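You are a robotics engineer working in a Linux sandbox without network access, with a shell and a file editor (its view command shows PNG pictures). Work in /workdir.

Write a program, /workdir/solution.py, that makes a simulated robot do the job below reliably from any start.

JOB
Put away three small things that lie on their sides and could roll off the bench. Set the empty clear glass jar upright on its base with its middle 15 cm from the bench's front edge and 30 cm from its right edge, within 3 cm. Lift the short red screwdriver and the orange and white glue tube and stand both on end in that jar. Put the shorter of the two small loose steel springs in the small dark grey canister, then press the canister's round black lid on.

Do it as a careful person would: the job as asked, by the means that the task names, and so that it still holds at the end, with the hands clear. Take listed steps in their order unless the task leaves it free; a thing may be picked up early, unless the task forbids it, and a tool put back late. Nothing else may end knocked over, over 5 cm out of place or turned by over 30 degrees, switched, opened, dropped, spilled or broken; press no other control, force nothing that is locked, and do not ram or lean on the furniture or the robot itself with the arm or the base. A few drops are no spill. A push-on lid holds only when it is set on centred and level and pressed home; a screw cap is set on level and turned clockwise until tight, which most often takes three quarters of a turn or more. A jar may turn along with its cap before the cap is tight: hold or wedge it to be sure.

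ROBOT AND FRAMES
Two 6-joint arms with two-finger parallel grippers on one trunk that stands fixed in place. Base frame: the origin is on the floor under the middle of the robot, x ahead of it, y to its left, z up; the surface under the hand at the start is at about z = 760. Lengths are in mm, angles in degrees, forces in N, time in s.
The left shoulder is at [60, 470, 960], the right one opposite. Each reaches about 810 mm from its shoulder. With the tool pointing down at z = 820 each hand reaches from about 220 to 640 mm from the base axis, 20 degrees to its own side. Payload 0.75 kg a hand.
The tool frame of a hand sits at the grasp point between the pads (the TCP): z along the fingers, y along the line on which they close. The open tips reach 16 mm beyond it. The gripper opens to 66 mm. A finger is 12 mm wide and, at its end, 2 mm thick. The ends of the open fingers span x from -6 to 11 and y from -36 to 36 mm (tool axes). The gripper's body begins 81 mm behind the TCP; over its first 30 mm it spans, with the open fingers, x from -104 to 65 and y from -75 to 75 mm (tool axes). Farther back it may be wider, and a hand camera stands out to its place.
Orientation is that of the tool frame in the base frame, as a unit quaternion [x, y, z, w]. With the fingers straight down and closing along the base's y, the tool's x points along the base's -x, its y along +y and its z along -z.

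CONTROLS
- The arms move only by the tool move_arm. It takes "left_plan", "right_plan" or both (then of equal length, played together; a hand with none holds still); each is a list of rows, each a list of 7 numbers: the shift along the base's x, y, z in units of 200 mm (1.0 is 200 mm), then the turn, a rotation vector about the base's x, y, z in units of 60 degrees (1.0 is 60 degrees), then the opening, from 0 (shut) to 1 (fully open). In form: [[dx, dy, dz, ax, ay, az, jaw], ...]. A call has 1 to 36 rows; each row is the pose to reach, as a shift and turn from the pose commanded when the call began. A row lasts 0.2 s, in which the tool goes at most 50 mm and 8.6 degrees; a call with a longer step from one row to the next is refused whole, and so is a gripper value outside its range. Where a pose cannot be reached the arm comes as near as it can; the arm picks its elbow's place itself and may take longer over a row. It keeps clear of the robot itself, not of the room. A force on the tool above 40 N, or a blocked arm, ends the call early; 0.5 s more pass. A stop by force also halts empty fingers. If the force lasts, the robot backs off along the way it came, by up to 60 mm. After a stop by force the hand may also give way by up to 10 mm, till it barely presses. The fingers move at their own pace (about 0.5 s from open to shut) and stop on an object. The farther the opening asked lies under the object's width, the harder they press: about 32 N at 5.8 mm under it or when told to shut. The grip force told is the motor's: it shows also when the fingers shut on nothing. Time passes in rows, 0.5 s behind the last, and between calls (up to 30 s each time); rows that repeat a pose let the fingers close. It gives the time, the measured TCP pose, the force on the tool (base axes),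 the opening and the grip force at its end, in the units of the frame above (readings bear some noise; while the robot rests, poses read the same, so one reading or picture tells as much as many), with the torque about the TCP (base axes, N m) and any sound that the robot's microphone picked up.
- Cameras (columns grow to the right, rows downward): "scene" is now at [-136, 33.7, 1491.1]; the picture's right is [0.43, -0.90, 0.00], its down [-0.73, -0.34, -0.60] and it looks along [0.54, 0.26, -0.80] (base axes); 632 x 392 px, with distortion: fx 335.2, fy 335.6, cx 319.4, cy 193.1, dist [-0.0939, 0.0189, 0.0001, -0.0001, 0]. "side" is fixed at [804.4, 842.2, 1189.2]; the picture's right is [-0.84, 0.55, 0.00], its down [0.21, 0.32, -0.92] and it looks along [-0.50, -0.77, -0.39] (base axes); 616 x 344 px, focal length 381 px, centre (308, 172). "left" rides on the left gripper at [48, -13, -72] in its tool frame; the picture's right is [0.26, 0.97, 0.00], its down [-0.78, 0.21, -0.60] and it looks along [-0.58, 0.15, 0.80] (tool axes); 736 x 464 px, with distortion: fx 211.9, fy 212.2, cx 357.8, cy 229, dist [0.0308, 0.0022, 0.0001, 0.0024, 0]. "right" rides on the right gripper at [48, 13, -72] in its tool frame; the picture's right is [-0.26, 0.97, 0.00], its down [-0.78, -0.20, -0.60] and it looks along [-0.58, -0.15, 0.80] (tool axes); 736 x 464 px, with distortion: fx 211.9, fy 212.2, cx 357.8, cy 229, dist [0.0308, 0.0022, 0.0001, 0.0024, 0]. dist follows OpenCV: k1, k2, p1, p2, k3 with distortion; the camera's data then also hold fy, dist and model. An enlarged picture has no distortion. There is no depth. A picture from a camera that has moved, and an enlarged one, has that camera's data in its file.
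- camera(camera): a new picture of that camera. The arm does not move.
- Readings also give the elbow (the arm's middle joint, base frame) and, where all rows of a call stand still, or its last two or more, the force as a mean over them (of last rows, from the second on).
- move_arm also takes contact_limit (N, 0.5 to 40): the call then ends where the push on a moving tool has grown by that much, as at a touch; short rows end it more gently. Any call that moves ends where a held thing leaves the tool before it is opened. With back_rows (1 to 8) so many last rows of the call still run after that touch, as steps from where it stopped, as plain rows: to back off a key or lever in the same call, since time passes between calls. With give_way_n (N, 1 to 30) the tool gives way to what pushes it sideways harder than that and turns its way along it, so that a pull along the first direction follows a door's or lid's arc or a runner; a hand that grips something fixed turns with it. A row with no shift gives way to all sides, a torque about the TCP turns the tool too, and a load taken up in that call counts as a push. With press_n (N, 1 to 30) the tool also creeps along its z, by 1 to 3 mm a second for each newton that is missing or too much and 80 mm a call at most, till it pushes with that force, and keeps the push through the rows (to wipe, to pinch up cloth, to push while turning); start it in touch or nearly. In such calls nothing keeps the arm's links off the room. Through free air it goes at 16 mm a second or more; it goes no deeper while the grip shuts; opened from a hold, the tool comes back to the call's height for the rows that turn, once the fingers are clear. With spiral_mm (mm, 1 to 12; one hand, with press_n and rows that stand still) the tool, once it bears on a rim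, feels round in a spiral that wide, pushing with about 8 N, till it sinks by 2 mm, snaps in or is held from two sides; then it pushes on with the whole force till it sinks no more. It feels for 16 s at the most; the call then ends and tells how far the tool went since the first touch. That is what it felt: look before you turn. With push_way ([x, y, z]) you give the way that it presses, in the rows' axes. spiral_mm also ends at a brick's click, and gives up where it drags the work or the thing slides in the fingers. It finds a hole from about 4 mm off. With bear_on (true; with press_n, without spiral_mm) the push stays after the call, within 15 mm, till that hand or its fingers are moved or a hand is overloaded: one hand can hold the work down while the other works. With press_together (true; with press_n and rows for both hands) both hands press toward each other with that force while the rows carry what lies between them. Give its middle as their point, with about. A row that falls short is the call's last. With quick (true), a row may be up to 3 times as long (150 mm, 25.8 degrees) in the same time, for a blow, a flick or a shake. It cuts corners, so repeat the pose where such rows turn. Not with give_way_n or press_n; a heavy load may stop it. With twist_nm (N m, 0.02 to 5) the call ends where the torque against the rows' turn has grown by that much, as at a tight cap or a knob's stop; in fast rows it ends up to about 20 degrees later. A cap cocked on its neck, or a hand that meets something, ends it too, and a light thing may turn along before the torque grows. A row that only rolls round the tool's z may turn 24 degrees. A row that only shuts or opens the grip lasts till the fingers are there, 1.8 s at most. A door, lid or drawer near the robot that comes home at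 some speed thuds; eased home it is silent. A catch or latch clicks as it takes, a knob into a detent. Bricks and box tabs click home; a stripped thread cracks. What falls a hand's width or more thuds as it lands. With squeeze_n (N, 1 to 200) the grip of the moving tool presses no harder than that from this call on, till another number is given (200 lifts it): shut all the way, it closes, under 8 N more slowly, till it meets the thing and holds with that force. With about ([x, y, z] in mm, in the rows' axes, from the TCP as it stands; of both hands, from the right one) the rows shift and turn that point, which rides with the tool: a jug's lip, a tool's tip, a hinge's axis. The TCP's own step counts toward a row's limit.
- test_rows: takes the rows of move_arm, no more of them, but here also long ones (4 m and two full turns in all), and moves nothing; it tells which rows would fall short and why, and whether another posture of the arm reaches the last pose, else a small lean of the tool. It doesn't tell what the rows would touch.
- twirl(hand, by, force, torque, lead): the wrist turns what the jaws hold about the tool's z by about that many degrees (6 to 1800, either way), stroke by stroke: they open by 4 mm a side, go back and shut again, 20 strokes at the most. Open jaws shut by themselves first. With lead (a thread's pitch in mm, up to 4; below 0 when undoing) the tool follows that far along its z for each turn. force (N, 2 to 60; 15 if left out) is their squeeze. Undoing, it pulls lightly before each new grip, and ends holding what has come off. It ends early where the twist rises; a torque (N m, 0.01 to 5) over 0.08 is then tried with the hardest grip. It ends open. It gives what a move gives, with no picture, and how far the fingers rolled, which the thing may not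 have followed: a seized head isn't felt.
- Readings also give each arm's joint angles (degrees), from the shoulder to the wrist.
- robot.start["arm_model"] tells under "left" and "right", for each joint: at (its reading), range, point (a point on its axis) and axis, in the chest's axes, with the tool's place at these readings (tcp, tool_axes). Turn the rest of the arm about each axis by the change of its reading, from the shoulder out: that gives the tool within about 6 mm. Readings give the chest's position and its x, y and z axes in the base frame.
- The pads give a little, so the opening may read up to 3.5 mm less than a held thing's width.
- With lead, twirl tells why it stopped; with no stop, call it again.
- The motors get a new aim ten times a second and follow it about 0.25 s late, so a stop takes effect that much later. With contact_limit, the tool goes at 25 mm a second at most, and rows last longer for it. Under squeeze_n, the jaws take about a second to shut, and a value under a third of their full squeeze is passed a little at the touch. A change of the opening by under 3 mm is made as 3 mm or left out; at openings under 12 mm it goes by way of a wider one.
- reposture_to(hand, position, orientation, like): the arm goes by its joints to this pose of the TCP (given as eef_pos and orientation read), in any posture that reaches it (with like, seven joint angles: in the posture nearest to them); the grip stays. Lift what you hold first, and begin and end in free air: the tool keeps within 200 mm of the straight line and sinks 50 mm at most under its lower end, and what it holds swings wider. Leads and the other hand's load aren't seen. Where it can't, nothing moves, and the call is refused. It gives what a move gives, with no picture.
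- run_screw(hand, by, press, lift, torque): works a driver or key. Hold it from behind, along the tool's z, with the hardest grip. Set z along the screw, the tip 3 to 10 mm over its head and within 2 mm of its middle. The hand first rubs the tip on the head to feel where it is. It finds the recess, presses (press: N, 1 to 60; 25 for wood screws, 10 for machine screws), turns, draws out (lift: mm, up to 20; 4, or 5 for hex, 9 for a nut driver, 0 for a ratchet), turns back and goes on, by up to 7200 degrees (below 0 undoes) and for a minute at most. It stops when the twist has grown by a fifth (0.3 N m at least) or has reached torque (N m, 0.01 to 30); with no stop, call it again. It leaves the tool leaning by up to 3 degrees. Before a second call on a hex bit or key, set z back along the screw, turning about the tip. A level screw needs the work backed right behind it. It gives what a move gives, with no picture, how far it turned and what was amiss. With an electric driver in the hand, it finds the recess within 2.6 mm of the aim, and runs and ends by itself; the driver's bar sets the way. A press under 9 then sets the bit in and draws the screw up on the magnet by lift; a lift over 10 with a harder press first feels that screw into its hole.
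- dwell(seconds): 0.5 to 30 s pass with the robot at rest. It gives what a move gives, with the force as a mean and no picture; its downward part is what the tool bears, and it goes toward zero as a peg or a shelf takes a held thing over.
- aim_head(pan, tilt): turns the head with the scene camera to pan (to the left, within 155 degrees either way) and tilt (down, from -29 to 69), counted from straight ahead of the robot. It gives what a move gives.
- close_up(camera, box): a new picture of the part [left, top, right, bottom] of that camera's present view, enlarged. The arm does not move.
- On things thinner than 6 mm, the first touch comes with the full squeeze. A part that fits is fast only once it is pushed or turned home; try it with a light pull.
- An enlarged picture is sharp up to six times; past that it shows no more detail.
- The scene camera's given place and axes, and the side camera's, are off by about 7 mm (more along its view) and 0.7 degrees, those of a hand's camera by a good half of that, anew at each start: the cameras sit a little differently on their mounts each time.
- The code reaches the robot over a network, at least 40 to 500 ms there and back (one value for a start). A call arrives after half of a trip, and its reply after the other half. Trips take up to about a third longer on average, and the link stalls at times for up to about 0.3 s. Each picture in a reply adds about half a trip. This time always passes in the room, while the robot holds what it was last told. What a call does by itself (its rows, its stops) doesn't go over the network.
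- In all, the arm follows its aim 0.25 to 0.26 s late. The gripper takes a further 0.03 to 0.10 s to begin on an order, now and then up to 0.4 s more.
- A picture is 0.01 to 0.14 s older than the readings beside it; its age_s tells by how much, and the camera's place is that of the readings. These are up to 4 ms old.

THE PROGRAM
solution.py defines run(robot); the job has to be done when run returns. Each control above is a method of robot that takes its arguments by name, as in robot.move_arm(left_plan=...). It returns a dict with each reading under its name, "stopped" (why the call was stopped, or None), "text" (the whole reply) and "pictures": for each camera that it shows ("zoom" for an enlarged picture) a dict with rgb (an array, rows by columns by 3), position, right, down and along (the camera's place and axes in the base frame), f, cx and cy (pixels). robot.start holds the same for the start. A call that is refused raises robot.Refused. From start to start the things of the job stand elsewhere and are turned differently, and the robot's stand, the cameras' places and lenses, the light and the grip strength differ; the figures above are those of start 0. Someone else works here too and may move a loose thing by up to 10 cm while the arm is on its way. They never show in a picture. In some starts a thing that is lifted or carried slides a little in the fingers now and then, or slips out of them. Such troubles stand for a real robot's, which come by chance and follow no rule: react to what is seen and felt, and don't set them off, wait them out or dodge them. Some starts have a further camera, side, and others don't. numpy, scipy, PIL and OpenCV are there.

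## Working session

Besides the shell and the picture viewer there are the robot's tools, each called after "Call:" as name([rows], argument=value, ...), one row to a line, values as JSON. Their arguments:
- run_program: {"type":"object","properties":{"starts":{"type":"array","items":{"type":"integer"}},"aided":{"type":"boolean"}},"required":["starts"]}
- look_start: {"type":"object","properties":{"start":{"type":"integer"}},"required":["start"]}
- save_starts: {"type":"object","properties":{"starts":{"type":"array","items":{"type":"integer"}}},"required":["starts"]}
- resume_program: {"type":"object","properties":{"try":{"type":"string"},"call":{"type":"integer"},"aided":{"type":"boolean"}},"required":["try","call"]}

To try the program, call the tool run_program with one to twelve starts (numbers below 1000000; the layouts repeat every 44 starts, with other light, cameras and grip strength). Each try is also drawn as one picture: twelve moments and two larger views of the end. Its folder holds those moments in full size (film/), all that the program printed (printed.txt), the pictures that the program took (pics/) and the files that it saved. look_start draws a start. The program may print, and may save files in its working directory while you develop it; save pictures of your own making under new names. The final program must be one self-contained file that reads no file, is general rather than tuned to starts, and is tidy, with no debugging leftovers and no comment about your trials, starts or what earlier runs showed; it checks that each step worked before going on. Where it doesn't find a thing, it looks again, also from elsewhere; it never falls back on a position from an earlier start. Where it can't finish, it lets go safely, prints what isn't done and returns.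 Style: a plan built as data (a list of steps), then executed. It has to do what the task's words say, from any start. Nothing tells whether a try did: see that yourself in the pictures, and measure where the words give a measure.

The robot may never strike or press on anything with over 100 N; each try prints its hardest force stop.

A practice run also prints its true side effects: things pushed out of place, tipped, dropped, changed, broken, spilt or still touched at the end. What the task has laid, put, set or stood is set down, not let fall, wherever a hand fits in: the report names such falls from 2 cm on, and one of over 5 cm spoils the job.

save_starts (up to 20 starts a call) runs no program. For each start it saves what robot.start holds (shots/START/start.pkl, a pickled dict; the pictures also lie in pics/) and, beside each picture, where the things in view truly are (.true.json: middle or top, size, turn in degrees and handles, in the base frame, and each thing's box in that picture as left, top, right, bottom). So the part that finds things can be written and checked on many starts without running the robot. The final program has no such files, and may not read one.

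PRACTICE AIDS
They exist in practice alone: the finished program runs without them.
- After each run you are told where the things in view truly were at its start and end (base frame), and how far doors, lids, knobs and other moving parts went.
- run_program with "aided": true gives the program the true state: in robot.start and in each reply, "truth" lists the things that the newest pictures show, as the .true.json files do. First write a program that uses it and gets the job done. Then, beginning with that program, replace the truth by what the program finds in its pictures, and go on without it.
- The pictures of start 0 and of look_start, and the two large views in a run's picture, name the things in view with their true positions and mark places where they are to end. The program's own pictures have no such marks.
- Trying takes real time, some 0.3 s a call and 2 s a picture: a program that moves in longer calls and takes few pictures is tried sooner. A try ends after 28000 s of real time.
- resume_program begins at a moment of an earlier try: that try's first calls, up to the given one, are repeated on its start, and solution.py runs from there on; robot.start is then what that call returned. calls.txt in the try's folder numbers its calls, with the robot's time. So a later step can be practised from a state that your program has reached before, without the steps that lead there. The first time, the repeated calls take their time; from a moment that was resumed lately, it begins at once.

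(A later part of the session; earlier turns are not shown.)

Call:
run_program(starts=[44,46,48,51,54,68,73,80], aided=true)

```text
start 44: the program ran to its end; ended at 564 s after 264 calls; force stops 0; side effects: none; picture: runs/018_start44/film.png
truly, at the start (base frame, mm): glass jar middle [390.0, -63.0, 792.0], turned 9.0 degrees; workbench end top [300.0, 0.0, 760.0], turned -90.0 degrees; short screwdriver middle [582.0, 403.0, 770.0], turned -99.0 degrees; glue tube middle [585.0, 439.0, 767.0], turned 23.0 degrees; short spring middle [586.0, 304.0, 764.0], turned -69.0 degrees; canister middle [239.0, -21.0, 784.0], turned 135.0 degrees; canister lid middle [320.0, -110.0, 763.0], turned -90.0 degrees; lid middle [542.0, -59.0, 824.0], turned -155.0 degrees; soldering iron middle [409.0, 295.0, 837.0], turned 28.0 degrees; flux jar middle [542.0, -59.0, 794.0], turned -155.0 degrees; drilling block middle [566.0, 31.0, 802.0], turned -152.0 degrees; handle rest middle [289.0, 230.0, 808.0], turned -152.0 degrees; cloth tape middle [479.0, 146.0, 784.0], turned -90.0 degrees; slip-joint pliers middle [405.0, 272.0, 768.0], turned -155.0 degrees; slip-joint pliers handle middle [395.0, 246.0, 768.0], turned to 0.0 degrees (shut 0.0, open 28.0); insulating tape middle [393.0, 408.0, 786.0], turned -90.0 degrees
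truly, at the end (base frame, mm): glass jar middle [351.0, 109.0, 792.0], turned 19.0 degrees; workbench end top [300.0, 0.0, 760.0], turned -90.0 degrees; short screwdriver middle [367.0, 106.0, 810.0], turned -108.0 degrees; glue tube middle [287.0, 33.0, 767.0], turned -33.0 degrees; short spring middle [586.0, 304.0, 764.0], turned -69.0 degrees; canister middle [275.0, -57.0, 784.0], turned 134.0 degrees; insulating tape middle [393.0, 408.0, 786.0], turned -90.0 degrees; guitar string middle [351.0, 609.0, 767.0]; soldering iron middle [410.0, 295.0, 837.0], turned 28.0 degrees; long-nose pliers middle [468.0, 464.0, 766.0], turned -173.0 degrees; insulating tape middle [402.0, 395.0, 768.0], turned -90.0 degrees; long-nose pliers handle middle [449.0, 448.0, 766.0], turned to -0.0 degrees (shut 0.0, open 28.0); sixth tuner key middle [509.0, 550.0, 795.0], turned to -0.0 degrees (shut 0.0, open 360.0); large screwdriver middle [541.0, 548.0, 773.0], turned -65.0 degrees; guitar string middle [352.0, 677.0, 777.0]; fifth tuner key middle [536.0, 537.0, 795.0], turned to -0.0 degrees (shut 0.0, open 360.0)
truly, parts that move: slip-joint pliers handle turns from 0 (shut) to 28 (open) degrees: 0 at the start, 0 to 0 on the way, 0 at the end; long-nose pliers handle turns from 0 (shut) to 28 (open) degrees: -0 at the start, -0 to -0 on the way, -0 at the end; sixth tuner key turns from 0 (shut) to 360 (open) degrees: -0 at the start, -0 to -0 on the way, -0 at the end; fifth tuner key turns from 0 (shut) to 360 (open) degrees: -0 at the start, -0 to -0 on the way, -0 at the end; fourth tuner key turns from 0 (shut) to 360 (open) degrees: -0 at the start, -0 to -0 on the way, -0 at the end; third tuner key turns from 0 (shut) to 360 (open) degrees: -0 at the start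, -0 to -0 on the way, -0 at the end; second tuner key turns from 0 (shut) to 360 (open) degrees: -0 at the start, -0 to -0 on the way, -0 at the end; first tuner key turns from 0 (shut) to 360 (open) degrees: -0 at the start, -0 to -0 on the way, -0 at the end
Could not stand the glue tube in the jar at this try: something is in the way of the right hand.
Could not stand the glue tube in the jar at this try: something is in the way of the left hand.
Could not stand the glue tube in the jar at this try: the glue tube did not go into the glass jar.
Could not stand the glue tube in the jar at this try: no hand can set the glue tube down.
Could not stand the glue tube in the jar at this try: no hand can set the glue tube down.
Could not stand the glue tube in the jar at this try: no hand can set the glue tube down.
Not done: stand the glue tube in the jar.
Not done: put the short spring in the canister.
Not done: press the lid on the canister.
Not done: look over the result.
real s 705

start 46: the program ran to its end; ended at 573 s after 328 calls; force stops 0; side effects: none; picture: runs/018_start46/film.png
truly, at the start (base frame, mm): glass jar middle [463.0, -67.0, 792.0], turned -66.0 degrees; workbench end top [350.0, 0.0, 760.0], turned -90.0 degrees; short screwdriver middle [632.0, 403.0, 770.0], turned -99.0 degrees; glue tube middle [635.0, 439.0, 767.0], turned 23.0 degrees; short spring middle [636.0, 304.0, 764.0], turned -69.0 degrees; canister middle [295.0, -74.0, 784.0], turned 33.0 degrees; soldering iron middle [459.0, 295.0, 837.0], turned 28.0 degrees; canister lid middle [370.0, -110.0, 763.0], turned -90.0 degrees; handle rest middle [339.0, 230.0, 808.0], turned -152.0 degrees; lid middle [592.0, -59.0, 824.0], turned -155.0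 degrees; slip-joint pliers middle [455.0, 272.0, 768.0], turned -155.0 degrees; slip-joint pliers handle middle [445.0, 246.0, 768.0], turned to 0.0 degrees (shut 0.0, open 28.0); flux jar middle [592.0, -59.0, 794.0], turned -155.0 degrees; insulating tape middle [443.0, 408.0, 786.0], turned -90.0 degrees; drilling block middle [616.0, 31.0, 802.0], turned -152.0 degrees; cloth tape middle [529.0, 146.0, 784.0], turned -90.0 degrees
truly, at the end (base frame, mm): glass jar middle [413.0, 103.0, 792.0], turned -45.0 degrees; workbench end top [350.0, 0.0, 760.0], turned -90.0 degrees; short screwdriver middle [401.0, 107.0, 807.0], turned 157.0 degrees; glue tube middle [427.0, 96.0, 793.0], turned -123.0 degrees; short spring middle [296.0, -72.0, 777.0], turned -98.0 degrees; canister middle [294.0, -76.0, 784.0], turned 34.0 degrees; insulating tape middle [443.0, 408.0, 786.0], turned -90.0 degrees; guitar string middle [401.0, 609.0, 767.0]; soldering iron middle [460.0, 295.0, 836.0], turned 28.0 degrees; insulating tape middle [452.0, 395.0, 768.0], turned -90.0 degrees; long-nose pliers middle [518.0, 464.0, 766.0], turned -173.0 degrees; guitar string middle [402.0, 677.0, 777.0]; long-nose pliers handle middle [499.0, 448.0, 766.0], turned to -0.0 degrees (shut 0.0, open 28.0); large screwdriver middle [591.0, 548.0, 773.0], turned -65.0 degrees; sixth tuner key middle [559.0, 550.0, 795.0], turned to -0.0 degrees (shut 0.0, open 360.0); guitar neck middle [479.0, 660.0, 781.0], turned -33.0 degrees
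truly, parts that move: slip-joint pliers handle turns from 0 (shut) to 28 (open) degrees: 0 at the start, 0 to 0 on the way, 0 at the end; long-nose pliers handle turns from 0 (shut) to 28 (open) degrees: -0 at the start, -0 to -0 on the way, -0 at the end; sixth tuner key turns from 0 (shut) to 360 (open) degrees: -0 at the start, -0 to -0 on the way, -0 at the end; fifth tuner key turns from 0 (shut) to 360 (open) degrees: -0 at the start, -0 to -0 on the way, -0 at the end; third tuner key turns from 0 (shut) to 360 (open) degrees: -0 at the start, -0 to -0 on the way, -0 at the end; second tuner key turns from 0 (shut) to 360 (open) degrees: -0 at the start, -0 to -0 on the way, -0 at the end; fourth tuner key turns from 0 (shut) to 360 (open) degrees: -0 at the start, -0 to -0 on the way, -0 at the end; first tuner key turns from 0 (shut) to 360 (open) degrees: -0 at the start, -0 to -0 on the way, -0 at the end
Could not stand the glue tube in the jar at this try: the glue tube did not go into the glass jar.
real s 713

start 48: the program ran to its end; ended at 636 s after 360 calls; force stops 0; side effects: none; picture: runs/018_start48/film.png
truly, at the start (base frame, mm): glass jar middle [497.0, -36.0, 792.0], turned 7.0 degrees; workbench end top [350.0, 0.0, 760.0], turned -90.0 degrees; short screwdriver middle [632.0, 403.0, 770.0], turned -99.0 degrees; glue tube middle [635.0, 439.0, 767.0], turned 23.0 degrees; short spring middle [636.0, 304.0, 764.0], turned -69.0 degrees; canister middle [412.0, -55.0, 784.0], turned 88.0 degrees; soldering iron middle [459.0, 295.0, 837.0], turned 28.0 degrees; handle rest middle [339.0, 230.0, 808.0], turned -152.0 degrees; slip-joint pliers handle middle [445.0, 246.0, 768.0], turned to 0.0 degrees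 (shut 0.0, open 28.0); slip-joint pliers middle [455.0, 272.0, 768.0], turned -155.0 degrees; cloth tape middle [529.0, 146.0, 784.0], turned -90.0 degrees; canister lid middle [370.0, -110.0, 763.0], turned -90.0 degrees; insulating tape middle [443.0, 408.0, 786.0], turned -90.0 degrees; long spring middle [556.0, 217.0, 764.0], turned -55.0 degrees; insulating tape middle [452.0, 395.0, 768.0], turned -90.0 degrees; tape scrap middle [497.0, 382.0, 766.0], turned -90.0 degrees
truly, at the end (base frame, mm): glass jar middle [413.0, 112.0, 792.0], turned 29.0 degrees; workbench end top [350.0, 0.0, 760.0], turned -90.0 degrees; short screwdriver middle [427.0, 112.0, 810.0], turned -97.0 degrees; glue tube middle [399.0, 117.0, 793.0], turned -101.0 degrees; short spring middle [413.0, -52.0, 777.0], turned -108.0 degrees; canister middle [410.0, -56.0, 784.0], turned 85.0 degrees; insulating tape middle [443.0, 408.0, 786.0], turned -90.0 degrees; guitar string middle [401.0, 609.0, 767.0]; soldering iron middle [460.0, 295.0, 837.0], turned 28.0 degrees; insulating tape middle [452.0, 395.0, 768.0], turned -90.0 degrees; long-nose pliers middle [518.0, 464.0, 766.0], turned -173.0 degrees; guitar string middle [402.0, 677.0, 777.0]; long-nose pliers handle middle [499.0, 448.0, 766.0], turned to -0.0 degrees (shut 0.0, open 28.0); large screwdriver middle [591.0, 548.0, 773.0], turned -65.0 degrees; sixth tuner key middle [559.0, 550.0, 795.0], turned to -0.0 degrees (shut 0.0, open 360.0); guitar neck middle [479.0, 660.0, 781.0], turned -33.0 degrees
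truly, parts that move: slip-joint pliers handle turns from 0 (shut) to 28 (open) degrees: 0 at the start, 0 to 0 on the way, 0 at the end; long-nose pliers handle turns from 0 (shut) to 28 (open) degrees: -0 at the start, -0 to -0 on the way, -0 at the end; sixth tuner key turns from 0 (shut) to 360 (open) degrees: -0 at the start, -0 to -0 on the way, -0 at the end; fifth tuner key turns from 0 (shut) to 360 (open) degrees: -0 at the start, -0 to -0 on the way, -0 at the end; third tuner key turns from 0 (shut) to 360 (open) degrees: -0 at the start, -0 to -0 on the way, -0 at the end; second tuner key turns from 0 (shut) to 360 (open) degrees: -0 at the start, -0 to -0 on the way, -0 at the end; fourth tuner key turns from 0 (shut) to 360 (open) degrees: -0 at the start, -0 to -0 on the way, -0 at the end; first tuner key turns from 0 (shut) to 360 (open) degrees: -0 at the start, -0 to -0 on the way, -0 at the end
Could not stand the glue tube in the jar at this try: something is in the way of the left hand.
real s 795

start 51: the program ran to its end; ended at 640 s after 368 calls; force stops 0; side effects: none; picture: runs/018_start51/film.png
truly, at the start (base frame, mm): glass jar middle [441.0, -4.0, 792.0], turned 172.0 degrees; workbench end top [300.0, 50.0, 760.0], turned -90.0 degrees; short screwdriver middle [582.0, 453.0, 770.0], turned -99.0 degrees; glue tube middle [585.0, 489.0, 767.0], turned 23.0 degrees; short spring middle [586.0, 354.0, 764.0], turned -69.0 degrees; canister middle [294.0, 136.0, 784.0], turned 121.0 degrees; canister lid middle [320.0, -60.0, 763.0], turned -90.0 degrees; lid middle [542.0, -9.0, 824.0], turned -155.0 degrees; flux jar middle [542.0, -9.0, 794.0], turned -155.0 degrees; soldering iron middle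 [409.0, 345.0, 837.0], turned 28.0 degrees; drilling block middle [566.0, 81.0, 802.0], turned -152.0 degrees; cloth tape middle [479.0, 196.0, 784.0], turned -90.0 degrees; handle rest middle [289.0, 280.0, 808.0], turned -152.0 degrees; slip-joint pliers middle [405.0, 322.0, 768.0], turned -155.0 degrees; slip-joint pliers handle middle [395.0, 296.0, 768.0], turned to 0.0 degrees (shut 0.0, open 28.0); insulating tape middle [393.0, 458.0, 786.0], turned -90.0 degrees
truly, at the end (base frame, mm): glass jar middle [369.0, 150.0, 792.0], turned 178.0 degrees; workbench end top [300.0, 50.0, 760.0], turned -90.0 degrees; short screwdriver middle [362.0, 158.0, 811.0], turned 114.0 degrees; glue tube middle [368.0, 135.0, 795.0], turned 57.0 degrees; short spring middle [297.0, 132.0, 777.0], turned 148.0 degrees; canister middle [297.0, 133.0, 784.0], turned 122.0 degrees; soldering iron middle [410.0, 345.0, 837.0], turned 28.0 degrees; insulating tape middle [393.0, 458.0, 786.0], turned -90.0 degrees; insulating tape middle [402.0, 445.0, 768.0], turned -90.0 degrees; long-nose pliers handle middle [449.0, 498.0, 766.0], turned to -0.0 degrees (shut 0.0, open 28.0); long-nose pliers middle [468.0, 514.0, 766.0], turned -173.0 degrees; tape scrap middle [447.0, 432.0, 766.0], turned -90.0 degrees; large screwdriver middle [541.0, 598.0, 773.0], turned -65.0 degrees; guitar string middle [351.0, 659.0, 767.0]; sixth tuner key middle [509.0, 600.0, 795.0], turned to -0.0 degrees (shut 0.0, open 360.0); iron stand middle [494.0, 405.0, 807.0], turned -165.0 degrees
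truly, parts that move: slip-joint pliers handle turns from 0 (shut) to 28 (open) degrees: 0 at the start, 0 to 0 on the way, 0 at the end; long-nose pliers handle turns from 0 (shut) to 28 (open) degrees: -0 at the start, -0 to -0 on the way, -0 at the end; sixth tuner key turns from 0 (shut) to 360 (open) degrees: -0 at the start, -0 to -0 on the way, -0 at the end; second tuner key turns from 0 (shut) to 360 (open) degrees: -0 at the start, -0 to -0 on the way, -0 at the end; third tuner key turns from 0 (shut) to 360 (open) degrees: -0 at the start, -0 to -0 on the way, -0 at the end; first tuner key turns from 0 (shut) to 360 (open) degrees: -0 at the start, -0 to -0 on the way, -0 at the end; fourth tuner key turns from 0 (shut) to 360 (open) degrees: -0 at the start, -0 to -0 on the way, -0 at the end; fifth tuner key turns from 0 (shut) to 360 (open) degrees: -0 at the start, -0 to -0 on the way, -0 at the end
real s 807

start 54: the program ran to its end; ended at 2 s after 6 calls; force stops 0; side effects: none; picture: runs/018_start54/film.png
truly, at the start (base frame, mm): glass jar middle [463.0, -57.0, 792.0], turned -93.0 degrees; workbench end top [300.0, 0.0, 760.0], turned -90.0 degrees; short screwdriver middle [582.0, 403.0, 770.0], turned -99.0 degrees; glue tube middle [585.0, 439.0, 767.0], turned 23.0 degrees; short spring middle [586.0, 304.0, 764.0], turned -69.0 degrees; canister middle [358.0, 35.0, 784.0], turned 69.0 degrees; canister lid middle [320.0, -110.0, 763.0], turned -90.0 degrees; soldering iron middle [409.0, 295.0, 837.0], turned 28.0 degrees; lid middle [542.0, -59.0, 824.0], turned -155.0 degrees; flux jar middle [542.0, -59.0, 794.0], turned -155.0 degrees; handle rest middle [289.0, 230.0, 808.0], turned -152.0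 degrees; drilling block middle [566.0, 31.0, 802.0], turned -152.0 degrees; slip-joint pliers middle [405.0, 272.0, 768.0], turned -155.0 degrees; cloth tape middle [479.0, 146.0, 784.0], turned -90.0 degrees; slip-joint pliers handle middle [395.0, 246.0, 768.0], turned to 0.0 degrees (shut 0.0, open 28.0); insulating tape middle [393.0, 408.0, 786.0], turned -90.0 degrees
truly, at the end (base frame, mm): glass jar middle [463.0, -57.0, 792.0], turned -93.0 degrees; workbench end top [300.0, 0.0, 760.0], turned -90.0 degrees; short screwdriver middle [582.0, 403.0, 770.0], turned -99.0 degrees; glue tube middle [585.0, 439.0, 767.0], turned 23.0 degrees; short spring middle [586.0, 304.0, 764.0], turned -69.0 degrees; canister middle [358.0, 35.0, 784.0], turned 69.0 degrees; canister lid middle [320.0, -110.0, 763.0], turned -90.0 degrees; soldering iron middle [409.0, 295.0, 837.0], turned 28.0 degrees; lid middle [542.0, -59.0, 824.0], turned -155.0 degrees; flux jar middle [542.0, -59.0, 794.0], turned -155.0 degrees; handle rest middle [289.0, 230.0, 808.0], turned -152.0 degrees; drilling block middle [566.0, 31.0, 802.0], turned -152.0 degrees; slip-joint pliers middle [405.0, 272.0, 768.0], turned -155.0 degrees; cloth tape middle [479.0, 146.0, 784.0], turned -90.0 degrees; slip-joint pliers handle middle [395.0, 246.0, 768.0], turned to 0.0 degrees (shut 0.0, open 28.0); insulating tape middle [393.0, 408.0, 786.0], turned -90.0 degrees
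truly, parts that move: slip-joint pliers handle turns from 0 (shut) to 28 (open) degrees: 0 at the start, 0 to 0 on the way, 0 at the end
Could not look over the bench at this try: move_arm was refused: 1.0015151515151515 is not a number from 0 to 1.
Could not look over the bench at this try: move_arm was refused: 1.0015151515151515 is not a number from 0 to 1.
Could not look over the bench at this try: move_arm was refused: 1.0015151515151515 is not a number from 0 to 1.
Could not look over the bench at this try: move_arm was refused: 1.0015151515151515 is not a number from 0 to 1.
Could not look over the bench at this try: move_arm was refused: 1.0015151515151515 is not a number from 0 to 1.
Could not look over the bench at this try: move_arm was refused: 1.0015151515151515 is not a number from 0 to 1.
Not done: look over the bench.
Not done: set the jar at its place.
Not done: stand the screwdriver in the jar.
Not done: stand the glue tube in the jar.
Not done: put the short spring in the canister.
Not done: press the lid on the canister.
Not done: look over the result.
real s 0

start 68: the program ran to its end; ended at 697 s after 369 calls; force stops 0; side effects: none; picture: runs/018_start68/film.png
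truly, at the start (base frame, mm): glass jar middle [490.0, -50.0, 792.0], turned -90.0 degrees; workbench end top [350.0, 0.0, 760.0], turned -90.0 degrees; short screwdriver middle [632.0, 403.0, 770.0], turned -99.0 degrees; glue tube middle [635.0, 439.0, 767.0], turned 23.0 degrees; short spring middle [636.0, 305.0, 764.0], turned -69.0 degrees; canister middle [350.0, 121.0, 784.0], turned -13.0 degrees; soldering iron middle [459.0, 295.0, 837.0], turned 28.0 degrees; canister lid middle [370.0, -110.0, 763.0], turned -90.0 degrees; handle rest middle [339.0, 230.0, 808.0], turned -152.0 degrees; lid middle [592.0, -59.0, 824.0], turned -155.0 degrees; slip-joint pliers middle [455.0, 272.0, 768.0], turned -155.0 degrees; slip-joint pliers handle middle [445.0, 246.0, 768.0], turned to 0.0 degrees (shut 0.0, open 28.0); flux jar middle [592.0, -59.0, 794.0], turned -155.0 degrees; insulating tape middle [443.0, 408.0, 786.0], turned -90.0 degrees; cloth tape middle [529.0, 146.0, 784.0], turned -90.0 degrees; insulating tape middle [452.0, 395.0, 768.0], turned -90.0 degrees
truly, at the end (base frame, mm): glass jar middle [416.0, 95.0, 792.0], turned -70.0 degrees; workbench end top [350.0, 0.0, 760.0], turned -90.0 degrees; short screwdriver middle [406.0, 105.0, 811.0], turned -173.0 degrees; glue tube middle [423.0, 90.0, 789.0], turned 25.0 degrees; short spring middle [350.0, 120.0, 777.0], turned -176.0 degrees; canister middle [351.0, 119.0, 784.0], turned -13.0 degrees; insulating tape middle [443.0, 408.0, 786.0], turned -90.0 degrees; guitar string middle [401.0, 609.0, 767.0]; soldering iron middle [459.0, 295.0, 837.0], turned 28.0 degrees; insulating tape middle [452.0, 395.0, 768.0], turned -90.0 degrees; long-nose pliers middle [517.0, 464.0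, 766.0], turned -173.0 degrees; guitar string middle [402.0, 677.0, 777.0]; long-nose pliers handle middle [499.0, 448.0, 766.0], turned to -0.0 degrees (shut 0.0, open 28.0); large screwdriver middle [591.0, 548.0, 773.0], turned -65.0 degrees; sixth tuner key middle [559.0, 551.0, 795.0], turned to -0.0 degrees (shut 0.0, open 360.0); tape scrap middle [497.0, 382.0, 766.0], turned -90.0 degrees
truly, parts that move: slip-joint pliers handle turns from 0 (shut) to 28 (open) degrees: 0 at the start, 0 to 0 on the way, 0 at the end; long-nose pliers handle turns from 0 (shut) to 28 (open) degrees: -0 at the start, -0 to -0 on the way, -0 at the end; sixth tuner key turns from 0 (shut) to 360 (open) degrees: -0 at the start, -0 to -0 on the way, -0 at the end; fifth tuner key turns from 0 (shut) to 360 (open) degrees: -0 at the start, -0 to -0 on the way, -0 at the end; third tuner key turns from 0 (shut) to 360 (open) degrees: -0 at the start, -0 to -0 on the way, -0 at the end; second tuner key turns from 0 (shut) to 360 (open) degrees: -0 at the start, -0 to -0 on the way, -0 at the end; fourth tuner key turns from 0 (shut) to 360 (open) degrees: -0 at the start, -0 to -0 on the way, -0 at the end; first tuner key turns from 0 (shut) to 360 (open) degrees: -0 at the start, -0 to -0 on the way, -0 at the end
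Could not set the jar at its place at this try: the glass jar slipped out of the fingers.
Could not put the short spring in the canister at this try: something is in the way of the left hand.
real s 801

start 73: the program ran to its end; ended at 1 s after 6 calls; force stops 0; side effects: none; picture: runs/018_start73/film.png
truly, at the start (base frame, mm): glass jar middle [454.0, -93.0, 792.0], turned -89.0 degrees; workbench end top [300.0, -50.0, 760.0], turned -90.0 degrees; short screwdriver middle [582.0, 353.0, 770.0], turned -99.0 degrees; glue tube middle [585.0, 389.0, 767.0], turned 23.0 degrees; short spring middle [586.0, 254.0, 764.0], turned -69.0 degrees; canister middle [282.0, 14.0, 784.0], turned -25.0 degrees; soldering iron middle [409.0, 245.0, 837.0], turned 28.0 degrees; insulating tape middle [393.0, 358.0, 786.0], turned -90.0 degrees; canister lid middle [320.0, -160.0, 763.0], turned -90.0 degrees; insulating tape middle [402.0, 345.0, 768.0], turned -90.0 degrees; iron stand middle [494.0, 305.0, 807.0], turned -165.0 degrees; tape scrap middle [447.0, 332.0, 766.0], turned -90.0 degrees; long-nose pliers handle middle [449.0, 398.0, 766.0], turned to -0.0 degrees (shut 0.0, open 28.0); slip-joint pliers middle [405.0, 222.0, 768.0], turned -155.0 degrees; long-nose pliers middle [468.0, 414.0, 766.0], turned -173.0 degrees; slip-joint pliers handle middle [395.0, 196.0, 768.0], turned to 0.0 degrees (shut 0.0, open 28.0)
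truly, at the end (base frame, mm): glass jar middle [454.0, -93.0, 792.0], turned -89.0 degrees; workbench end top [300.0, -50.0, 760.0], turned -90.0 degrees; short screwdriver middle [582.0, 353.0, 770.0], turned -99.0 degrees; glue tube middle [585.0, 389.0, 767.0], turned 23.0 degrees; short spring middle [586.0, 254.0, 764.0], turned -69.0 degrees; canister middle [282.0, 14.0, 784.0], turned -25.0 degrees; soldering iron middle [409.0, 245.0, 837.0], turned 28.0 degrees; insulating tape middle [393.0, 358.0, 786.0], turned -90.0 degrees; canister lid middle [320.0, -160.0, 763.0], turned -90.0 degrees; insulating tape middle [402.0, 345.0, 768.0], turned -90.0 degrees; iron stand middle [494.0, 305.0, 807.0], turned -165.0 degrees; tape scrap middle [447.0, 332.0, 766.0], turned -90.0 degrees; long-nose pliers handle middle [449.0, 398.0, 766.0], turned to -0.0 degrees (shut 0.0, open 28.0); slip-joint pliers middle [405.0, 222.0, 768.0], turned -155.0 degrees; long-nose pliers middle [468.0, 414.0, 766.0], turned -173.0 degrees; slip-joint pliers handle middle [395.0, 196.0, 768.0], turned to 0.0 degrees (shut 0.0, open 28.0)
truly, parts that move: long-nose pliers handle turns from 0 (shut) to 28 (open) degrees: -0 at the start, -0 to -0 on the way, -0 at the end; slip-joint pliers handle turns from 0 (shut) to 28 (open) degrees: 0 at the start, 0 to 0 on the way, 0 at the end
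Could not look over the bench at this try: move_arm was refused: 1.0015151515151515 is not a number from 0 to 1.
Could not look over the bench at this try: move_arm was refused: 1.0015151515151515 is not a number from 0 to 1.
Could not look over the bench at this try: move_arm was refused: 1.0015151515151515 is not a number from 0 to 1.
Could not look over the bench at this try: move_arm was refused: 1.0015151515151515 is not a number from 0 to 1.
Could not look over the bench at this try: move_arm was refused: 1.0015151515151515 is not a number from 0 to 1.
Could not look over the bench at this try: move_arm was refused: 1.0015151515151515 is not a number from 0 to 1.
Not done: look over the bench.
Not done: set the jar at its place.
Not done: stand the screwdriver in the jar.
Not done: stand the glue tube in the jar.
Not done: put the short spring in the canister.
Not done: press the lid on the canister.
Not done: look over the result.
real s 0

start 80: the program ran to its end; ended at 663 s after 376 calls; force stops 0; side effects: canister tipped; canister was pushed out of place; canister is still touched; canister/cap is still touched; picture: runs/018_start80/film.png
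truly, at the start (base frame, mm): glass jar middle [414.0, 19.0, 792.0], turned 111.0 degrees; workbench end top [300.0, 50.0, 760.0], turned -90.0 degrees; short screwdriver middle [582.0, 453.0, 770.0], turned -99.0 degrees; glue tube middle [585.0, 489.0, 767.0], turned 23.0 degrees; short spring middle [586.0, 354.0, 764.0], turned -69.0 degrees; canister middle [375.0, -86.0, 784.0], turned -145.0 degrees; soldering iron middle [409.0, 345.0, 837.0], turned 28.0 degrees; canister lid middle [320.0, -60.0, 763.0], turned -90.0 degrees; lid middle [542.0, -9.0, 824.0], turned -155.0 degrees; insulating tape middle [393.0, 458.0, 786.0], turned -90.0 degrees; flux jar middle [542.0, -9.0, 794.0], turned -155.0 degrees; iron stand middle [494.0, 405.0, 807.0], turned -165.0 degrees; insulating tape middle [402.0, 445.0, 768.0], turned -90.0 degrees; tape scrap middle [447.0, 432.0, 766.0], turned -90.0 degrees; slip-joint pliers middle [405.0, 322.0, 768.0], turned -155.0 degrees; long-nose pliers handle middle [449.0, 498.0, 766.0], turned to -0.0 degrees (shut 0.0, open 28.0)
truly, at the end (base frame, mm): glass jar middle [355.0, 145.0, 792.0], turned 110.0 degrees; workbench end top [300.0, 50.0, 760.0], turned -90.0 degrees; short screwdriver middle [346.0, 155.0, 811.0], turned 107.0 degrees; glue tube middle [351.0, 133.0, 795.0], turned 129.0 degrees; short spring middle [333.0, 13.0, 776.0], turned -49.0 degrees; canister middle [333.0, 12.0, 787.0], turned -94.0 degrees; canister lid middle [344.0, 25.0, 805.0], turned -52.0 degrees; glue cap middle [351.0, 133.0, 771.0], turned 129.0 degrees; flux jar middle [542.0, -9.0, 794.0], turned -155.0 degrees; lid middle [542.0, -9.0, 824.0], turned -155.0 degrees; cloth tape middle [479.0, 196.0, 784.0], turned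 -90.0 degrees; drilling block middle [566.0, 81.0, 802.0], turned -152.0 degrees; handle rest middle [289.0, 280.0, 808.0], turned -152.0 degrees; slip-joint pliers handle middle [395.0, 296.0, 768.0], turned to 0.0 degrees (shut 0.0, open 28.0); soldering iron middle [410.0, 345.0, 837.0], turned 28.0 degrees; insulating tape middle [393.0, 458.0, 786.0], turned -90.0 degrees
truly, parts that move: long-nose pliers handle turns from 0 (shut) to 28 (open) degrees: -0 at the start, -0 to -0 on the way, -0 at the end; slip-joint pliers handle turns from 0 (shut) to 28 (open) degrees: 0 at the start, 0 to 0 on the way, 0 at the end; sixth tuner key turns from 0 (shut) to 360 (open) degrees: -0 at the start, -0 to -0 on the way, -0 at the end; second tuner key turns from 0 (shut) to 360 (open) degrees: -0 at the start, -0 to -0 on the way, -0 at the end; third tuner key turns from 0 (shut) to 360 (open) degrees: -0 at the start, -0 to -0 on the way, -0 at the end; first tuner key turns from 0 (shut) to 360 (open) degrees: -0 at the start, -0 to -0 on the way, -0 at the end; fourth tuner key turns from 0 (shut) to 360 (open) degrees: -0 at the start, -0 to -0 on the way, -0 at the end; fifth tuner key turns from 0 (shut) to 360 (open) degrees: -0 at the start, -0 to -0 on the way, -0 at the end
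Could not press the lid on the canister at this try: the right hand has no free way.
Could not press the lid on the canister at this try: the lid did not snap on.
Could not press the lid on the canister at this try: no hand can reach the canister.
Could not press the lid on the canister at this try: no hand can reach the canister.
Could not press the lid on the canister at this try: no hand can reach the canister.
Could not press the lid on the canister at this try: no hand can reach the canister.
Not done: press the lid on the canister.
Not done: look over the result.
real s 860
```

```bash
cd /workdir && cut -c1-220 runs/018_start44/notes.txt
```

```text
0 == look over the bench
76 spot glass jar [([382.0, -65.0], 0.7), ([545.0, 3.0], 0.37), ([395.0, 388.0], 0.33)] [390.0, -63.0, 792.0] tilt 0
76 spot canister [([233.0, -24.0], 0.51), ([507.0, 351.0], 0.32), ([388.0, 406.0], 0.26)] [239.0, -21.0, 784.0] tilt 0
76 spot canister lid [([312.0, -112.0], 0.76), ([546.0, 396.0], 0.41), ([690.0, 458.0], 0.39)] [320.0, -110.0, 763.0] tilt 0
76 spot screwdriver [([575.0, 400.0], 0.51), ([545.0, 398.0], 0.25), ([524.0, 392.0], 0.24)] [582.0, 403.0, 770.0] tilt 83
76 spot glue tube [([577.0, 438.0], 0.56), ([584.0, 421.0], 0.28), ([595.0, 449.0], 0.18)] [585.0, 439.0, 767.0] tilt 90
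76 touch the bench cost 0.0 [('left', 'h-54 p0 r0', 32, 42)]
80 touch left -1.8 [ 2.1 -1.6  8.7]
81 touch the bench cost 8.6 [('right', 'h63 p15 r0', 27, 19)]
86 touch right -2.9 [ -6.9 -14.1  10.3]
87 spot glass jar [([382.0, -65.0], 0.7), ([541.0, 7.0], 0.4), ([649.0, -119.0], 0.37)] [390.0, -63.0, 792.0] tilt 0
87 spot canister [([233.0, -22.0], 0.52), ([507.0, 351.0], 0.31), ([388.0, 406.0], 0.27)] [239.0, -21.0, 784.0] tilt 0
87 spot canister lid [([312.0, -112.0], 0.77), ([546.0, 396.0], 0.4), ([690.0, 458.0], 0.4)] [320.0, -110.0, 763.0] tilt 0
87 spot screwdriver [([575.0, 400.0], 0.53), ([546.0, 397.0], 0.25), ([524.0, 392.0], 0.23)] [582.0, 403.0, 770.0] tilt 83
87 spot glue tube [([577.0, 438.0], 0.58), ([584.0, 421.0], 0.28), ([571.0, 461.0], 0.19)] [585.0, 439.0, 767.0] tilt 90
87 == set the jar at its place
87 carry the jar cost 11.6 [('left', 'h-59 p30 r0', 24, 34), ('left', 'h-52 p30 r0', 47, 29)]
91 refit glass jar 0.54 by [ 1.1 -0.2  0. ] vs truth [-6.4, -1.9, 0.5] tilt 0/0
92   settle 1 1.2
93   settle 1 1.1
94 grip glass jar gap 4.3 of 4 33.7 force [ 0.  -1.8  6.6]
94 find a way for the jar cost 7.1 [('left', 'h-59 p30 r-0', 26, 73), ('left', 'h-55 p30 r-0', 39, 84), ('left', 'h-52 p30 r0', 50, 36)]
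97   settle 1 2.5
98 down [-0.2 -0.5  1.3] [ 0.8 -3.3  8.6] 
102 refit glass jar 0.49 by [-0.9  0.5 -0.9] vs truth [-5.6, -1.1, 0.5] tilt 0/0
102 == stand the screwdriver in the jar
102 take the screwdriver cost 40 False
102 take the screwdriver cost 10.5 [('left', 'h7 p0 r0', 24, 16)]
102 reach into the glass jar cost 9.9 [('right', 'h63 p33 r0', 28, 60)]
102 take the screwdriver cost 10.5 [('left', 'h7 p0 r0', 24, 16)]
102 take the screwdriver cost 10.5 [('left', 'h7 p0 r0', 24, 16)]
105 refit screwdriver 0.37 by [ 0.8 -0.9  0. ] vs truth [-5.8, -4.4, 0.2] tilt 84/83
107   settle 2 0.8
108 refit screwdriver 0.39 by [0.1 0.2 0. ] vs truth [-5.7, -4.2, 0.2] tilt 84/83
114   settle 5 1.5
115 down [-2.7 -0.1 -0.7] [ 3.6 -0.8  4.6] 
116 grip screwdriver gap 20.9 of 19.6 33.5 force [ 4.5 -0.9  6.7]
117 pass the screwdriver on cost 1.0 [('left', 'h-90 p64 r0', 49, 91), ('right', 'h90 p64 r0', 52, 19)]
123 inspect screwdriver 0.28 [-2.1  2.5 -0.8] 1.8 gap 20.9 vs truth [-6.5, -1.7, -1.7] tilt 34/146
124   settle 1 1.0
127 inspect screwdriver 0.32 [-0.1  0.1 -0.7] 0.5 gap 20.9 vs truth [-6.2, -1.7, -0.9] tilt 34/146
128   settle 1 0.9
129 grip screwdriver gap 4.0 of 5.4 32.9 force [ -9.3 -12.    2. ]
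134 inspect screwdriver 0.33 [-0.8 -1.7 -0.3] 1.6 gap 4.0 vs truth [-6.7, -2.9, -2.3] tilt 33/146
134 reach into the glass jar cost 2.8 [('right', 'h63 p34 r0', 28, 59)]
134 look at the glass jar cost 22.1 [('right', 'h63 p34 r0', 39, 141)]
138 inspect screwdriver 0.28 [ 0.1 -1.6  0.1] 3.8 gap 4.0 vs truth [-7.4, -2.8, -0.3] tilt 4/177
139 refit glass jar 0.45 by [-0.   0.6  0. ] vs truth [-5.7, -0.6, 0.5] tilt 0/0
139 reach into the glass jar cost 0.7 [('right', 'h63 p38 r0', 30, 57)]
140   settle 1 0.9
141   settle 1 1.1
142 down [-0.6 -0.6 -0.4] [2.2 4.2 6.2] 
143 held [354.0, 91.0, 811.0] tilt 179 vessel [359.0, 99.0, 792.0] tilt 0
148 on end screwdriver 0.19 vs truth [-3.7, -0.8, 1.8] tilt 19/180
148 after [354.0, 92.0, 811.0] tilt 180 vessel [359.0, 99.0, 792.0] tilt 0
148 == stand the glue tube in the jar
148 take the glue tube cost 40 False
148 take the glue tube cost 7.0 [('left', 'h-68 p5 r14', 32, 19)]
148 reach into the glass jar cost 58.3 [('left', 'h-180 p12 r0', 33, 26)]
148 take the glue tube cost 40 False
148 take the glue tube cost 7.0 [('left', 'h-68 p5 r14', 32, 19)]
152 refit glue tube 0.51 by [0.  2.2 0. ] vs truth [-7.5, -0.8, 0.5] tilt 90/90
154   settle 2 1.3
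155 refit glue tube 0.48 by [0.2 0.2 0. ] vs truth [-7.3, -0.7, 0.5] tilt 90/90
157   settle 1 0.8
158 down [ 0.4 -0.8 -0.9] [ 4.9 -1.7  6. ] 
159 grip glue tube gap 13.7 of 15.0 20.3 force [3.3 0.  5.4]
160 set the glue tube down cost 15.5 [('left', 'h32 p5 r-10', 26, 20), ('right', 'h32 p10 r0', 27, 31)]
163   settle 2 1.1
164 down [0.9 0.2 1.9] [-1.3  1.2  8.7] 
167 take the glue tube cost 0.7 [('right', 'h32 p15 r0', 30, 21)]
171 refit glue tube 0.5 by [-2.6  2.4  0. ] vs truth [-11.6, -4.3, 0.5] tilt 90/90
176   settle 5 1.5
177 refit glue tube 0.48 by [-0.3  0.   0. ] vs truth [-11.9, -4.3, 0.5] tilt 90/90
181 TROUBLE something is in the way of the right hand
182 == stand the glue tube in the jar
182 take the glue tube cost 0.8 [('right', 'h33 p15 r0', 30, 19)]
182 take the glue tube cost 7.6 [('left', 'h33 p5 r-7', 24, 21)]
182 reach into the glass jar cost 38.3 [('left', 'h-180 p12 r0', 33, 26)]
182 take the glue tube cost 0.8 [('right', 'h33 p15 r0', 30, 19)]
182 take the glue tube cost 0.8 [('right', 'h33 p15 r0', 30, 19)]
185 refit glue tube 0.5 by [-0.1  0.1  0. ] vs truth [-12.0, -4.2, 0.5] tilt 90/90
186   settle 1 1.7
187 refit glue tube 0.48 by [-0.2 -0.2  0. ] vs truth [-12.1, -4.4, 0.5] tilt 90/90
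193   settle 5 1.2
194 down [-1.5  1.2  0.1] [0.8 3.8 6.1] 
195 grip glue tube gap 13.0 of 15.0 19.8 force [-1.1  0.   6.9]
196 pass the glue tube on cost 0.8 [('right', 'h90 p58 r0', 49, 21), ('left', 'h-90 p58 r0', 54, 108)]
202 inspect glue tube 0.32 [ 1.1  0.4 -0.6] 0.1 gap 13.0 vs truth [-6.5, -5.8, -3.8] tilt 47/133
207   settle 5 1.8
210 inspect glue tube 0.36 [ 0.6 -1.3  0. ] -0.7 gap 13.0 vs truth [-6.5, -5.2, -3.5] tilt 47/133
214   settle 4 0.8
215 grip glue tube gap 13.0 of 15.0 19.2 force [ 13.4 -13.8   0.2]
220 inspect glue tube 0.35 [ 1.2  0.9 -1.5] -0.3 gap 13.0 vs truth [-7.2, -5.6, -3.8] tilt 47/133
220 reach into the glass jar cost 41.6 [('left', 'h-180 p12 r0', 33, 26)]
220 look at the glass jar cost 2.1 [('left', 'h-180 p12 r0', 39, 133)]
224 inspect glue tube 0.3 [-0.5  0.9  0.8] 0.0 gap 13.0 vs truth [-6.7, -1.6, -5.3] tilt 1/178
225 refit glass jar 0.62 by [-0.7 -1.5  0. ] vs truth [-6.4, -2.1, 0.5] tilt 0/0
225 reach into the glass jar cost 38.1 [('left', 'h-180 p12 r0', 33, 26)]
229   settle 4 1.3
232 TROUBLE something is in the way of the left hand
233 == stand the glue tube in the jar
233 reach into the glass jar cost 38.1 [('left', 'h-180 p12 r0', 33, 26)]
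233 look at the glass jar cost 2.1 [('left', 'h-180 p12 r0', 38, 134)]
236 inspect glue tube 0.2 [10.5 -4.2  0.1] 2.5 gap 13.0 vs truth [-0.9, -2.0, -11.2] tilt 2/175
237 refit glass jar 0.62 by [-4.4  4.4  0. ] vs truth [-5.8, -2.7, 0.5] tilt 0/0
237 reach into the glass jar cost 19.3 [('left', 'h20 p14 r0', 40, 30)]
237 look at the glass jar cost 5.3 [('left', 'h20 p14 r0', 50, 117)]
240 inspect glue tube 0.21 [-0.3 -1.3  2.7] -17.5 gap 13.0 vs truth [-10.0, -2.9, -12.0] tilt 19/179
241 refit glass jar 0.61 by [-0.6  1.7  0. ] vs truth [-6.3, -1.0, 0.5] tilt 0/0
241 reach into the glass jar cost 9.5 [('left', 'h90 p-3 r0', 38, 17)]
241 look at the glass jar cost 0.3 [('left', 'h90 p-3 r0', 39, 117)]
244 inspect glue tube 0.17 [ 6.1  0.3 -1. ] 1.1 gap 13.0 vs truth [-6.3, -9.9, -3.7] tilt 1/161
245 refit glass jar 0.54 by [ 0.4 -0.8  0. ] vs truth [-5.9, -1.7, 0.5] tilt 0/0
245 reach into the glass jar cost 10.5 [('left', 'h90 p-3 r0', 38, 17)]
248   settle 3 1.0
254   settle 6 1.2
255 down [ 2.3 -2.4  9.3] [ 4.  -3.  25.4] 
255 TROUBLE the glue tube did not go into the glass jar
256 == stand the glue tube in the jar
256 reach into the glass jar cost 30.1 [('left', 'h90 p12 r0', 28, 22)]
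256 set the glue tube down cost 150 False
256 TROUBLE no hand can set the glue tube down
256 == stand the glue tube in the jar
256 reach into the glass jar cost 30.1 [('left', 'h90 p12 r0', 28, 22)]
256 set the glue tube down cost 150 False
256 TROUBLE no hand can set the glue tube down
256 == stand the glue tube in the jar
256 reach into the glass jar cost 30.1 [('left', 'h90 p12 r0', 28, 22)]
256 set the glue tube down cost 150 False
256 TROUBLE no hand can set the glue tube down
256 set the glue tube down cost 53.2 [('left', 'h-122 p-20 r10', 28, 40)]
259   settle 2 0.8
260 down [-1.6  1.1 -0.1] [ 1.4 -4.9  5.4] 
```

```bash
cd /workdir && cut -c1-220 runs/018_start80/notes.txt | awk '$1>200'
```

```text
201   settle 1 0.4
202 down [0.2 0.2 1.3] [ -5.3 -12.4  10.2] 
203 grip glue tube gap 12.9 of 15.0 22.2 force [-2.1 -6.3  8.8]
204 pass the glue tube on cost 0.9 [('right', 'h90 p59 r0', 42, 20), ('left', 'h-90 p59 r0', 51, 97)]
210 inspect glue tube 0.3 [-1.4 -3.  -0.3] -3.2 gap 12.9 vs truth [7.4, -2.8, -1.3] tilt 44/133
211   settle 1 0.5
214 inspect glue tube 0.33 [-0.2 -1.   0. ] 1.9 gap 12.9 vs truth [6.3, -3.6, -0.7] tilt 46/133
215   settle 1 0.9
216 grip glue tube gap 12.9 of 15.0 21.9 force [-4.1  6.6  1.9]
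221 inspect glue tube 0.37 [-0.1  1.2 -1.4] -2.3 gap 12.9 vs truth [7.0, -4.0, -0.9] tilt 49/133
221 reach into the glass jar cost 25.3 [('left', 'h-70 p10 r0', 45, 16)]
221 look at the glass jar cost 1.9 [('left', 'h-70 p10 r0', 53, 129)]
225 inspect glue tube 0.3 [-0.2 -1.2  2.4] 2.2 gap 12.9 vs truth [8.5, -0.4, -5.3] tilt 2/179
226 refit glass jar 0.64 by [-0.6  0.3  0. ] vs truth [8.7, 0.6, 0.5] tilt 0/0
226 reach into the glass jar cost 22.3 [('left', 'h-70 p12 r0', 46, 18)]
228   settle 2 0.6
229   settle 1 0.8
230 down [-0.   1.  -0.9] [ 2.6 -0.2  5.3] 
231 held [356.0, 138.0, 797.0] tilt 179 vessel [359.0, 150.0, 792.0] tilt 0
236 on end glue tube 0.15 vs truth [7.8, 0.1, -2.2] tilt 1/180
236 after [351.0, 133.0, 795.0] tilt 180 vessel [355.0, 145.0, 792.0] tilt 0
236 == put the short spring in the canister
236 spot short spring [([593.0, 356.0], 0.51), ([483.0, 474.0], 0.4), ([600.0, 557.0], 0.39)] [586.0, 354.0, 764.0] tilt 90
236 look at the short spring cost 4.9 [('left', 'h-12 p20 r0', 42, 99)]
238 refit short spring 0.43 by [0.9 0.7 0. ] vs truth [7.9, 2.7, 0.3] tilt 90/90
238   twin 0.38
238 take the short spring cost 40 False
238 take the short spring cost 15.3 [('left', 'h-158 p-5 r0', 21, 20)]
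238 reach into the canister cost 13.4 [('right', 'h-0 p21 r0', 37, 21)]
238 take the short spring cost 15.3 [('left', 'h-158 p-5 r0', 21, 20)]
238 take the short spring cost 15.3 [('left', 'h-158 p-5 r0', 21, 20)]
241 refit short spring 0.45 by [-1.7 -1.8  0. ] vs truth [6.2, 0.9, 0.3] tilt 90/90
241   twin 0.35
242   settle 1 1.1
243 refit short spring 0.46 by [0.  0.3 0. ] vs truth [6.2, 1.1, 0.3] tilt 90/90
243   twin 0.38
246   settle 2 0.9
247 down [-0.3 -0.2  0.6] [-3.1 -0.3  8.9] 
248 grip short spring gap 7.0 of 8.6 17.9 force [13.1 -4.5 11. ]
249 pass the short spring on cost 0.3 [('left', 'h-90 p56 r0', 51, 56), ('right', 'h90 p56 r0', 41, 19)]
255 inspect short spring 0.34 [ 1.   1.3 -1.2] 0.0 gap 7.0 vs truth [7.0, -1.1, 1.3] tilt 29/28
256   settle 1 0.8
259 inspect short spring 0.34 [ 0.8 -0.2 -0.3] -2.1 gap 7.0 vs truth [7.7, -1.4, 1.0] tilt 27/28
263   settle 4 1.3
264 grip short spring gap 7.0 of 8.6 16.9 force [ 2.8  4.7 -2. ]
269 inspect short spring 0.34 [-1.1  1.  -1.2] 1.0 gap 7.0 vs truth [8.1, -0.6, 0.0] tilt 26/28
269 reach into the canister cost 9.3 [('right', 'h-0 p28 r0', 38, 33)]
269 look at the canister cost 4.9 [('right', 'h-0 p28 r0', 42, 23)]
273 inspect short spring 0.39 [2.  0.3 2.2] 0.5 gap 7.0 vs truth [5.6, 3.0, 3.3] tilt 1/4
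274 refit canister 0.51 by [-1.1 -0.4  0. ] vs truth [8.9, 1.6, 0.5] tilt 0/0
274 reach into the canister cost 6.3 [('right', 'h-0 p28 r0', 38, 35)]
279   settle 5 0.7
281   settle 2 0.6
282 down [-0.3 -0.7 -0.8] [1.7 3.6 6. ] 
283 held [378.0, -88.0, 796.0] tilt 3 vessel [372.0, -88.0, 785.0] tilt 0
287 look at the canister cost 4.3 [('right', 'h95 p0 r0', 28, 43)]
289 refit canister 0.59 by [-4.3 -2.6  0. ] vs truth [7.6, 1.0, 0.5] tilt 0/0
290 glint 1.04
290 after [378.0, -88.0, 777.0] tilt 0 vessel [372.0, -88.0, 784.0] tilt 0
290 == press the lid on the canister
290 bring the lid to the canister cost 18.4 [('right', 'h27 p35 r0', 37, 38), ('right', 'h20 p35 r0', 43, 18)]
293 refit canister lid 0.64 by [-0.4  2.   0. ] vs truth [7.8, 2.0, 0.5] tilt 0/0
294   settle 1 1.3
295 refit canister lid 0.64 by [-1.  -0.2  0. ] vs truth [6.8, 1.9, 0.5] tilt 0/0
297   settle 2 0.9
298 down [-0.   1.2  1.2] [ -6.  -15.5  11.9] 
299 grip canister lid gap 34.7 of 35.4 21.8 force [-3.9 -7.2 10.5]
300 reach the canister cost 1.5 [('right', 'h5 p35 r0', 40, 37)]
300 look at the canister cost 12.1 [('right', 'h5 p35 r0', 42, 27)]
300 TROUBLE the right hand has no free way
301 == press the lid on the canister
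301 reach the canister cost 1.5 [('right', 'h5 p35 r0', 40, 37)]
301 look at the canister cost 12.1 [('right', 'h5 p35 r0', 42, 27)]
304 inspect canister lid 0.7 [1.2 0.4 0.4] 0.0 gap 34.7 vs truth [6.1, 2.4, 1.1] tilt 0/0
305 refit canister 0.49 by [0.5 0.6 0. ] vs truth [8.2, 1.6, 0.5] tilt 0/0
305 reach the canister cost 0.0 [('right', 'h5 p35 r0', 40, 37)]
306   settle 1 1.5
310   settle 4 0.6
310 before [374.0, -88.0, 815.0] tilt 0 vessel [372.0, -88.0, 784.0] tilt 0
311 down [1.5 0.1 1.2] [0.1 1.5 8.3] 
312 pressed  stopped in row 15 (right hand): it sank and bears again, or is held from two sides; the commanded pose is now the measured one [  4.4   3.5 -19.4] [375.0, -85.0, 813.0] tilt 20 vessel [373.0, -85.0, 785.0] t
312 TROUBLE the lid did not snap on
313 == press the lid on the canister
313 reach the canister cost 0.1 [('right', 'h5 p35 r0', 40, 37)]
313 look at the canister cost 12.2 [('right', 'h5 p35 r0', 42, 27)]
316 inspect canister lid 0.28 [10.8 -0.8 -2.3] -5.5 gap 30.4 vs truth [8.5, -0.1, -8.3] tilt 5/20
317 refit canister 0.21 by [23.3 -5.7  0. ] vs truth [29.4, -5.1, -43.5] tilt 0/8
317 look round cost 10.6 [('left', 'h-60 p40 r0', 38, 90)]
317 look round cost 8.6 [('left', 'h-60 p20 r0', 32, 95)]
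317 look round cost 8.6 [('left', 'h-60 p20 r0', 41, 110)]
317 look round cost 12.0 [('left', 'h-60 p40 r0', 28, 65)]
317 look round cost 32.9 [('right', 'h50 p20 r0', 60, 24)]
319 look round cost 11.0 [('left', 'h-60 p40 r0', 30, 107)]
322 look round cost 2.5 [('left', 'h-60 p0 r0', 33, 95)]
325 spot canister [([485.0, -51.0], 0.27), ([494.0, -134.0], 0.12), ([418.0, -133.0], 0.11)] [275.0, -386.0, 1049.0] tilt 43
325 look at the canister cost 7.8 [('left', 'h-51 p40 r0', 38, 105)]
327 refit canister -0.0 by [-4.6  0.3  0. ] vs truth [204.9, 335.8, -265.5] tilt 0/43
368 spot canister [([400.0, 460.0], 0.31), ([509.0, 225.0], 0.28), ([276.0, 242.0], 0.27)] [274.0, -387.0, 1053.0] tilt 42
368 look at the canister cost 2.0 [('left', 'h-2 p0 r0', 58, 109)]
370 refit canister 0.39 by [ 0.2 -1.4  0. ] vs truth [126.7, 845.4, -268.5] tilt 0/42
370 reach the canister cost 200 False
370 TROUBLE no hand can reach the canister
371 == press the lid on the canister
371 reach the canister cost 200 False
371 TROUBLE no hand can reach the canister
371 == press the lid on the canister
371 reach the canister cost 200 False
371 TROUBLE no hand can reach the canister
371 == press the lid on the canister
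371 reach the canister cost 200 False
371 TROUBLE no hand can reach the canister
372 set the canister lid down cost 39.8 [('right', 'h60 p20 r0', 26, 21)]
```

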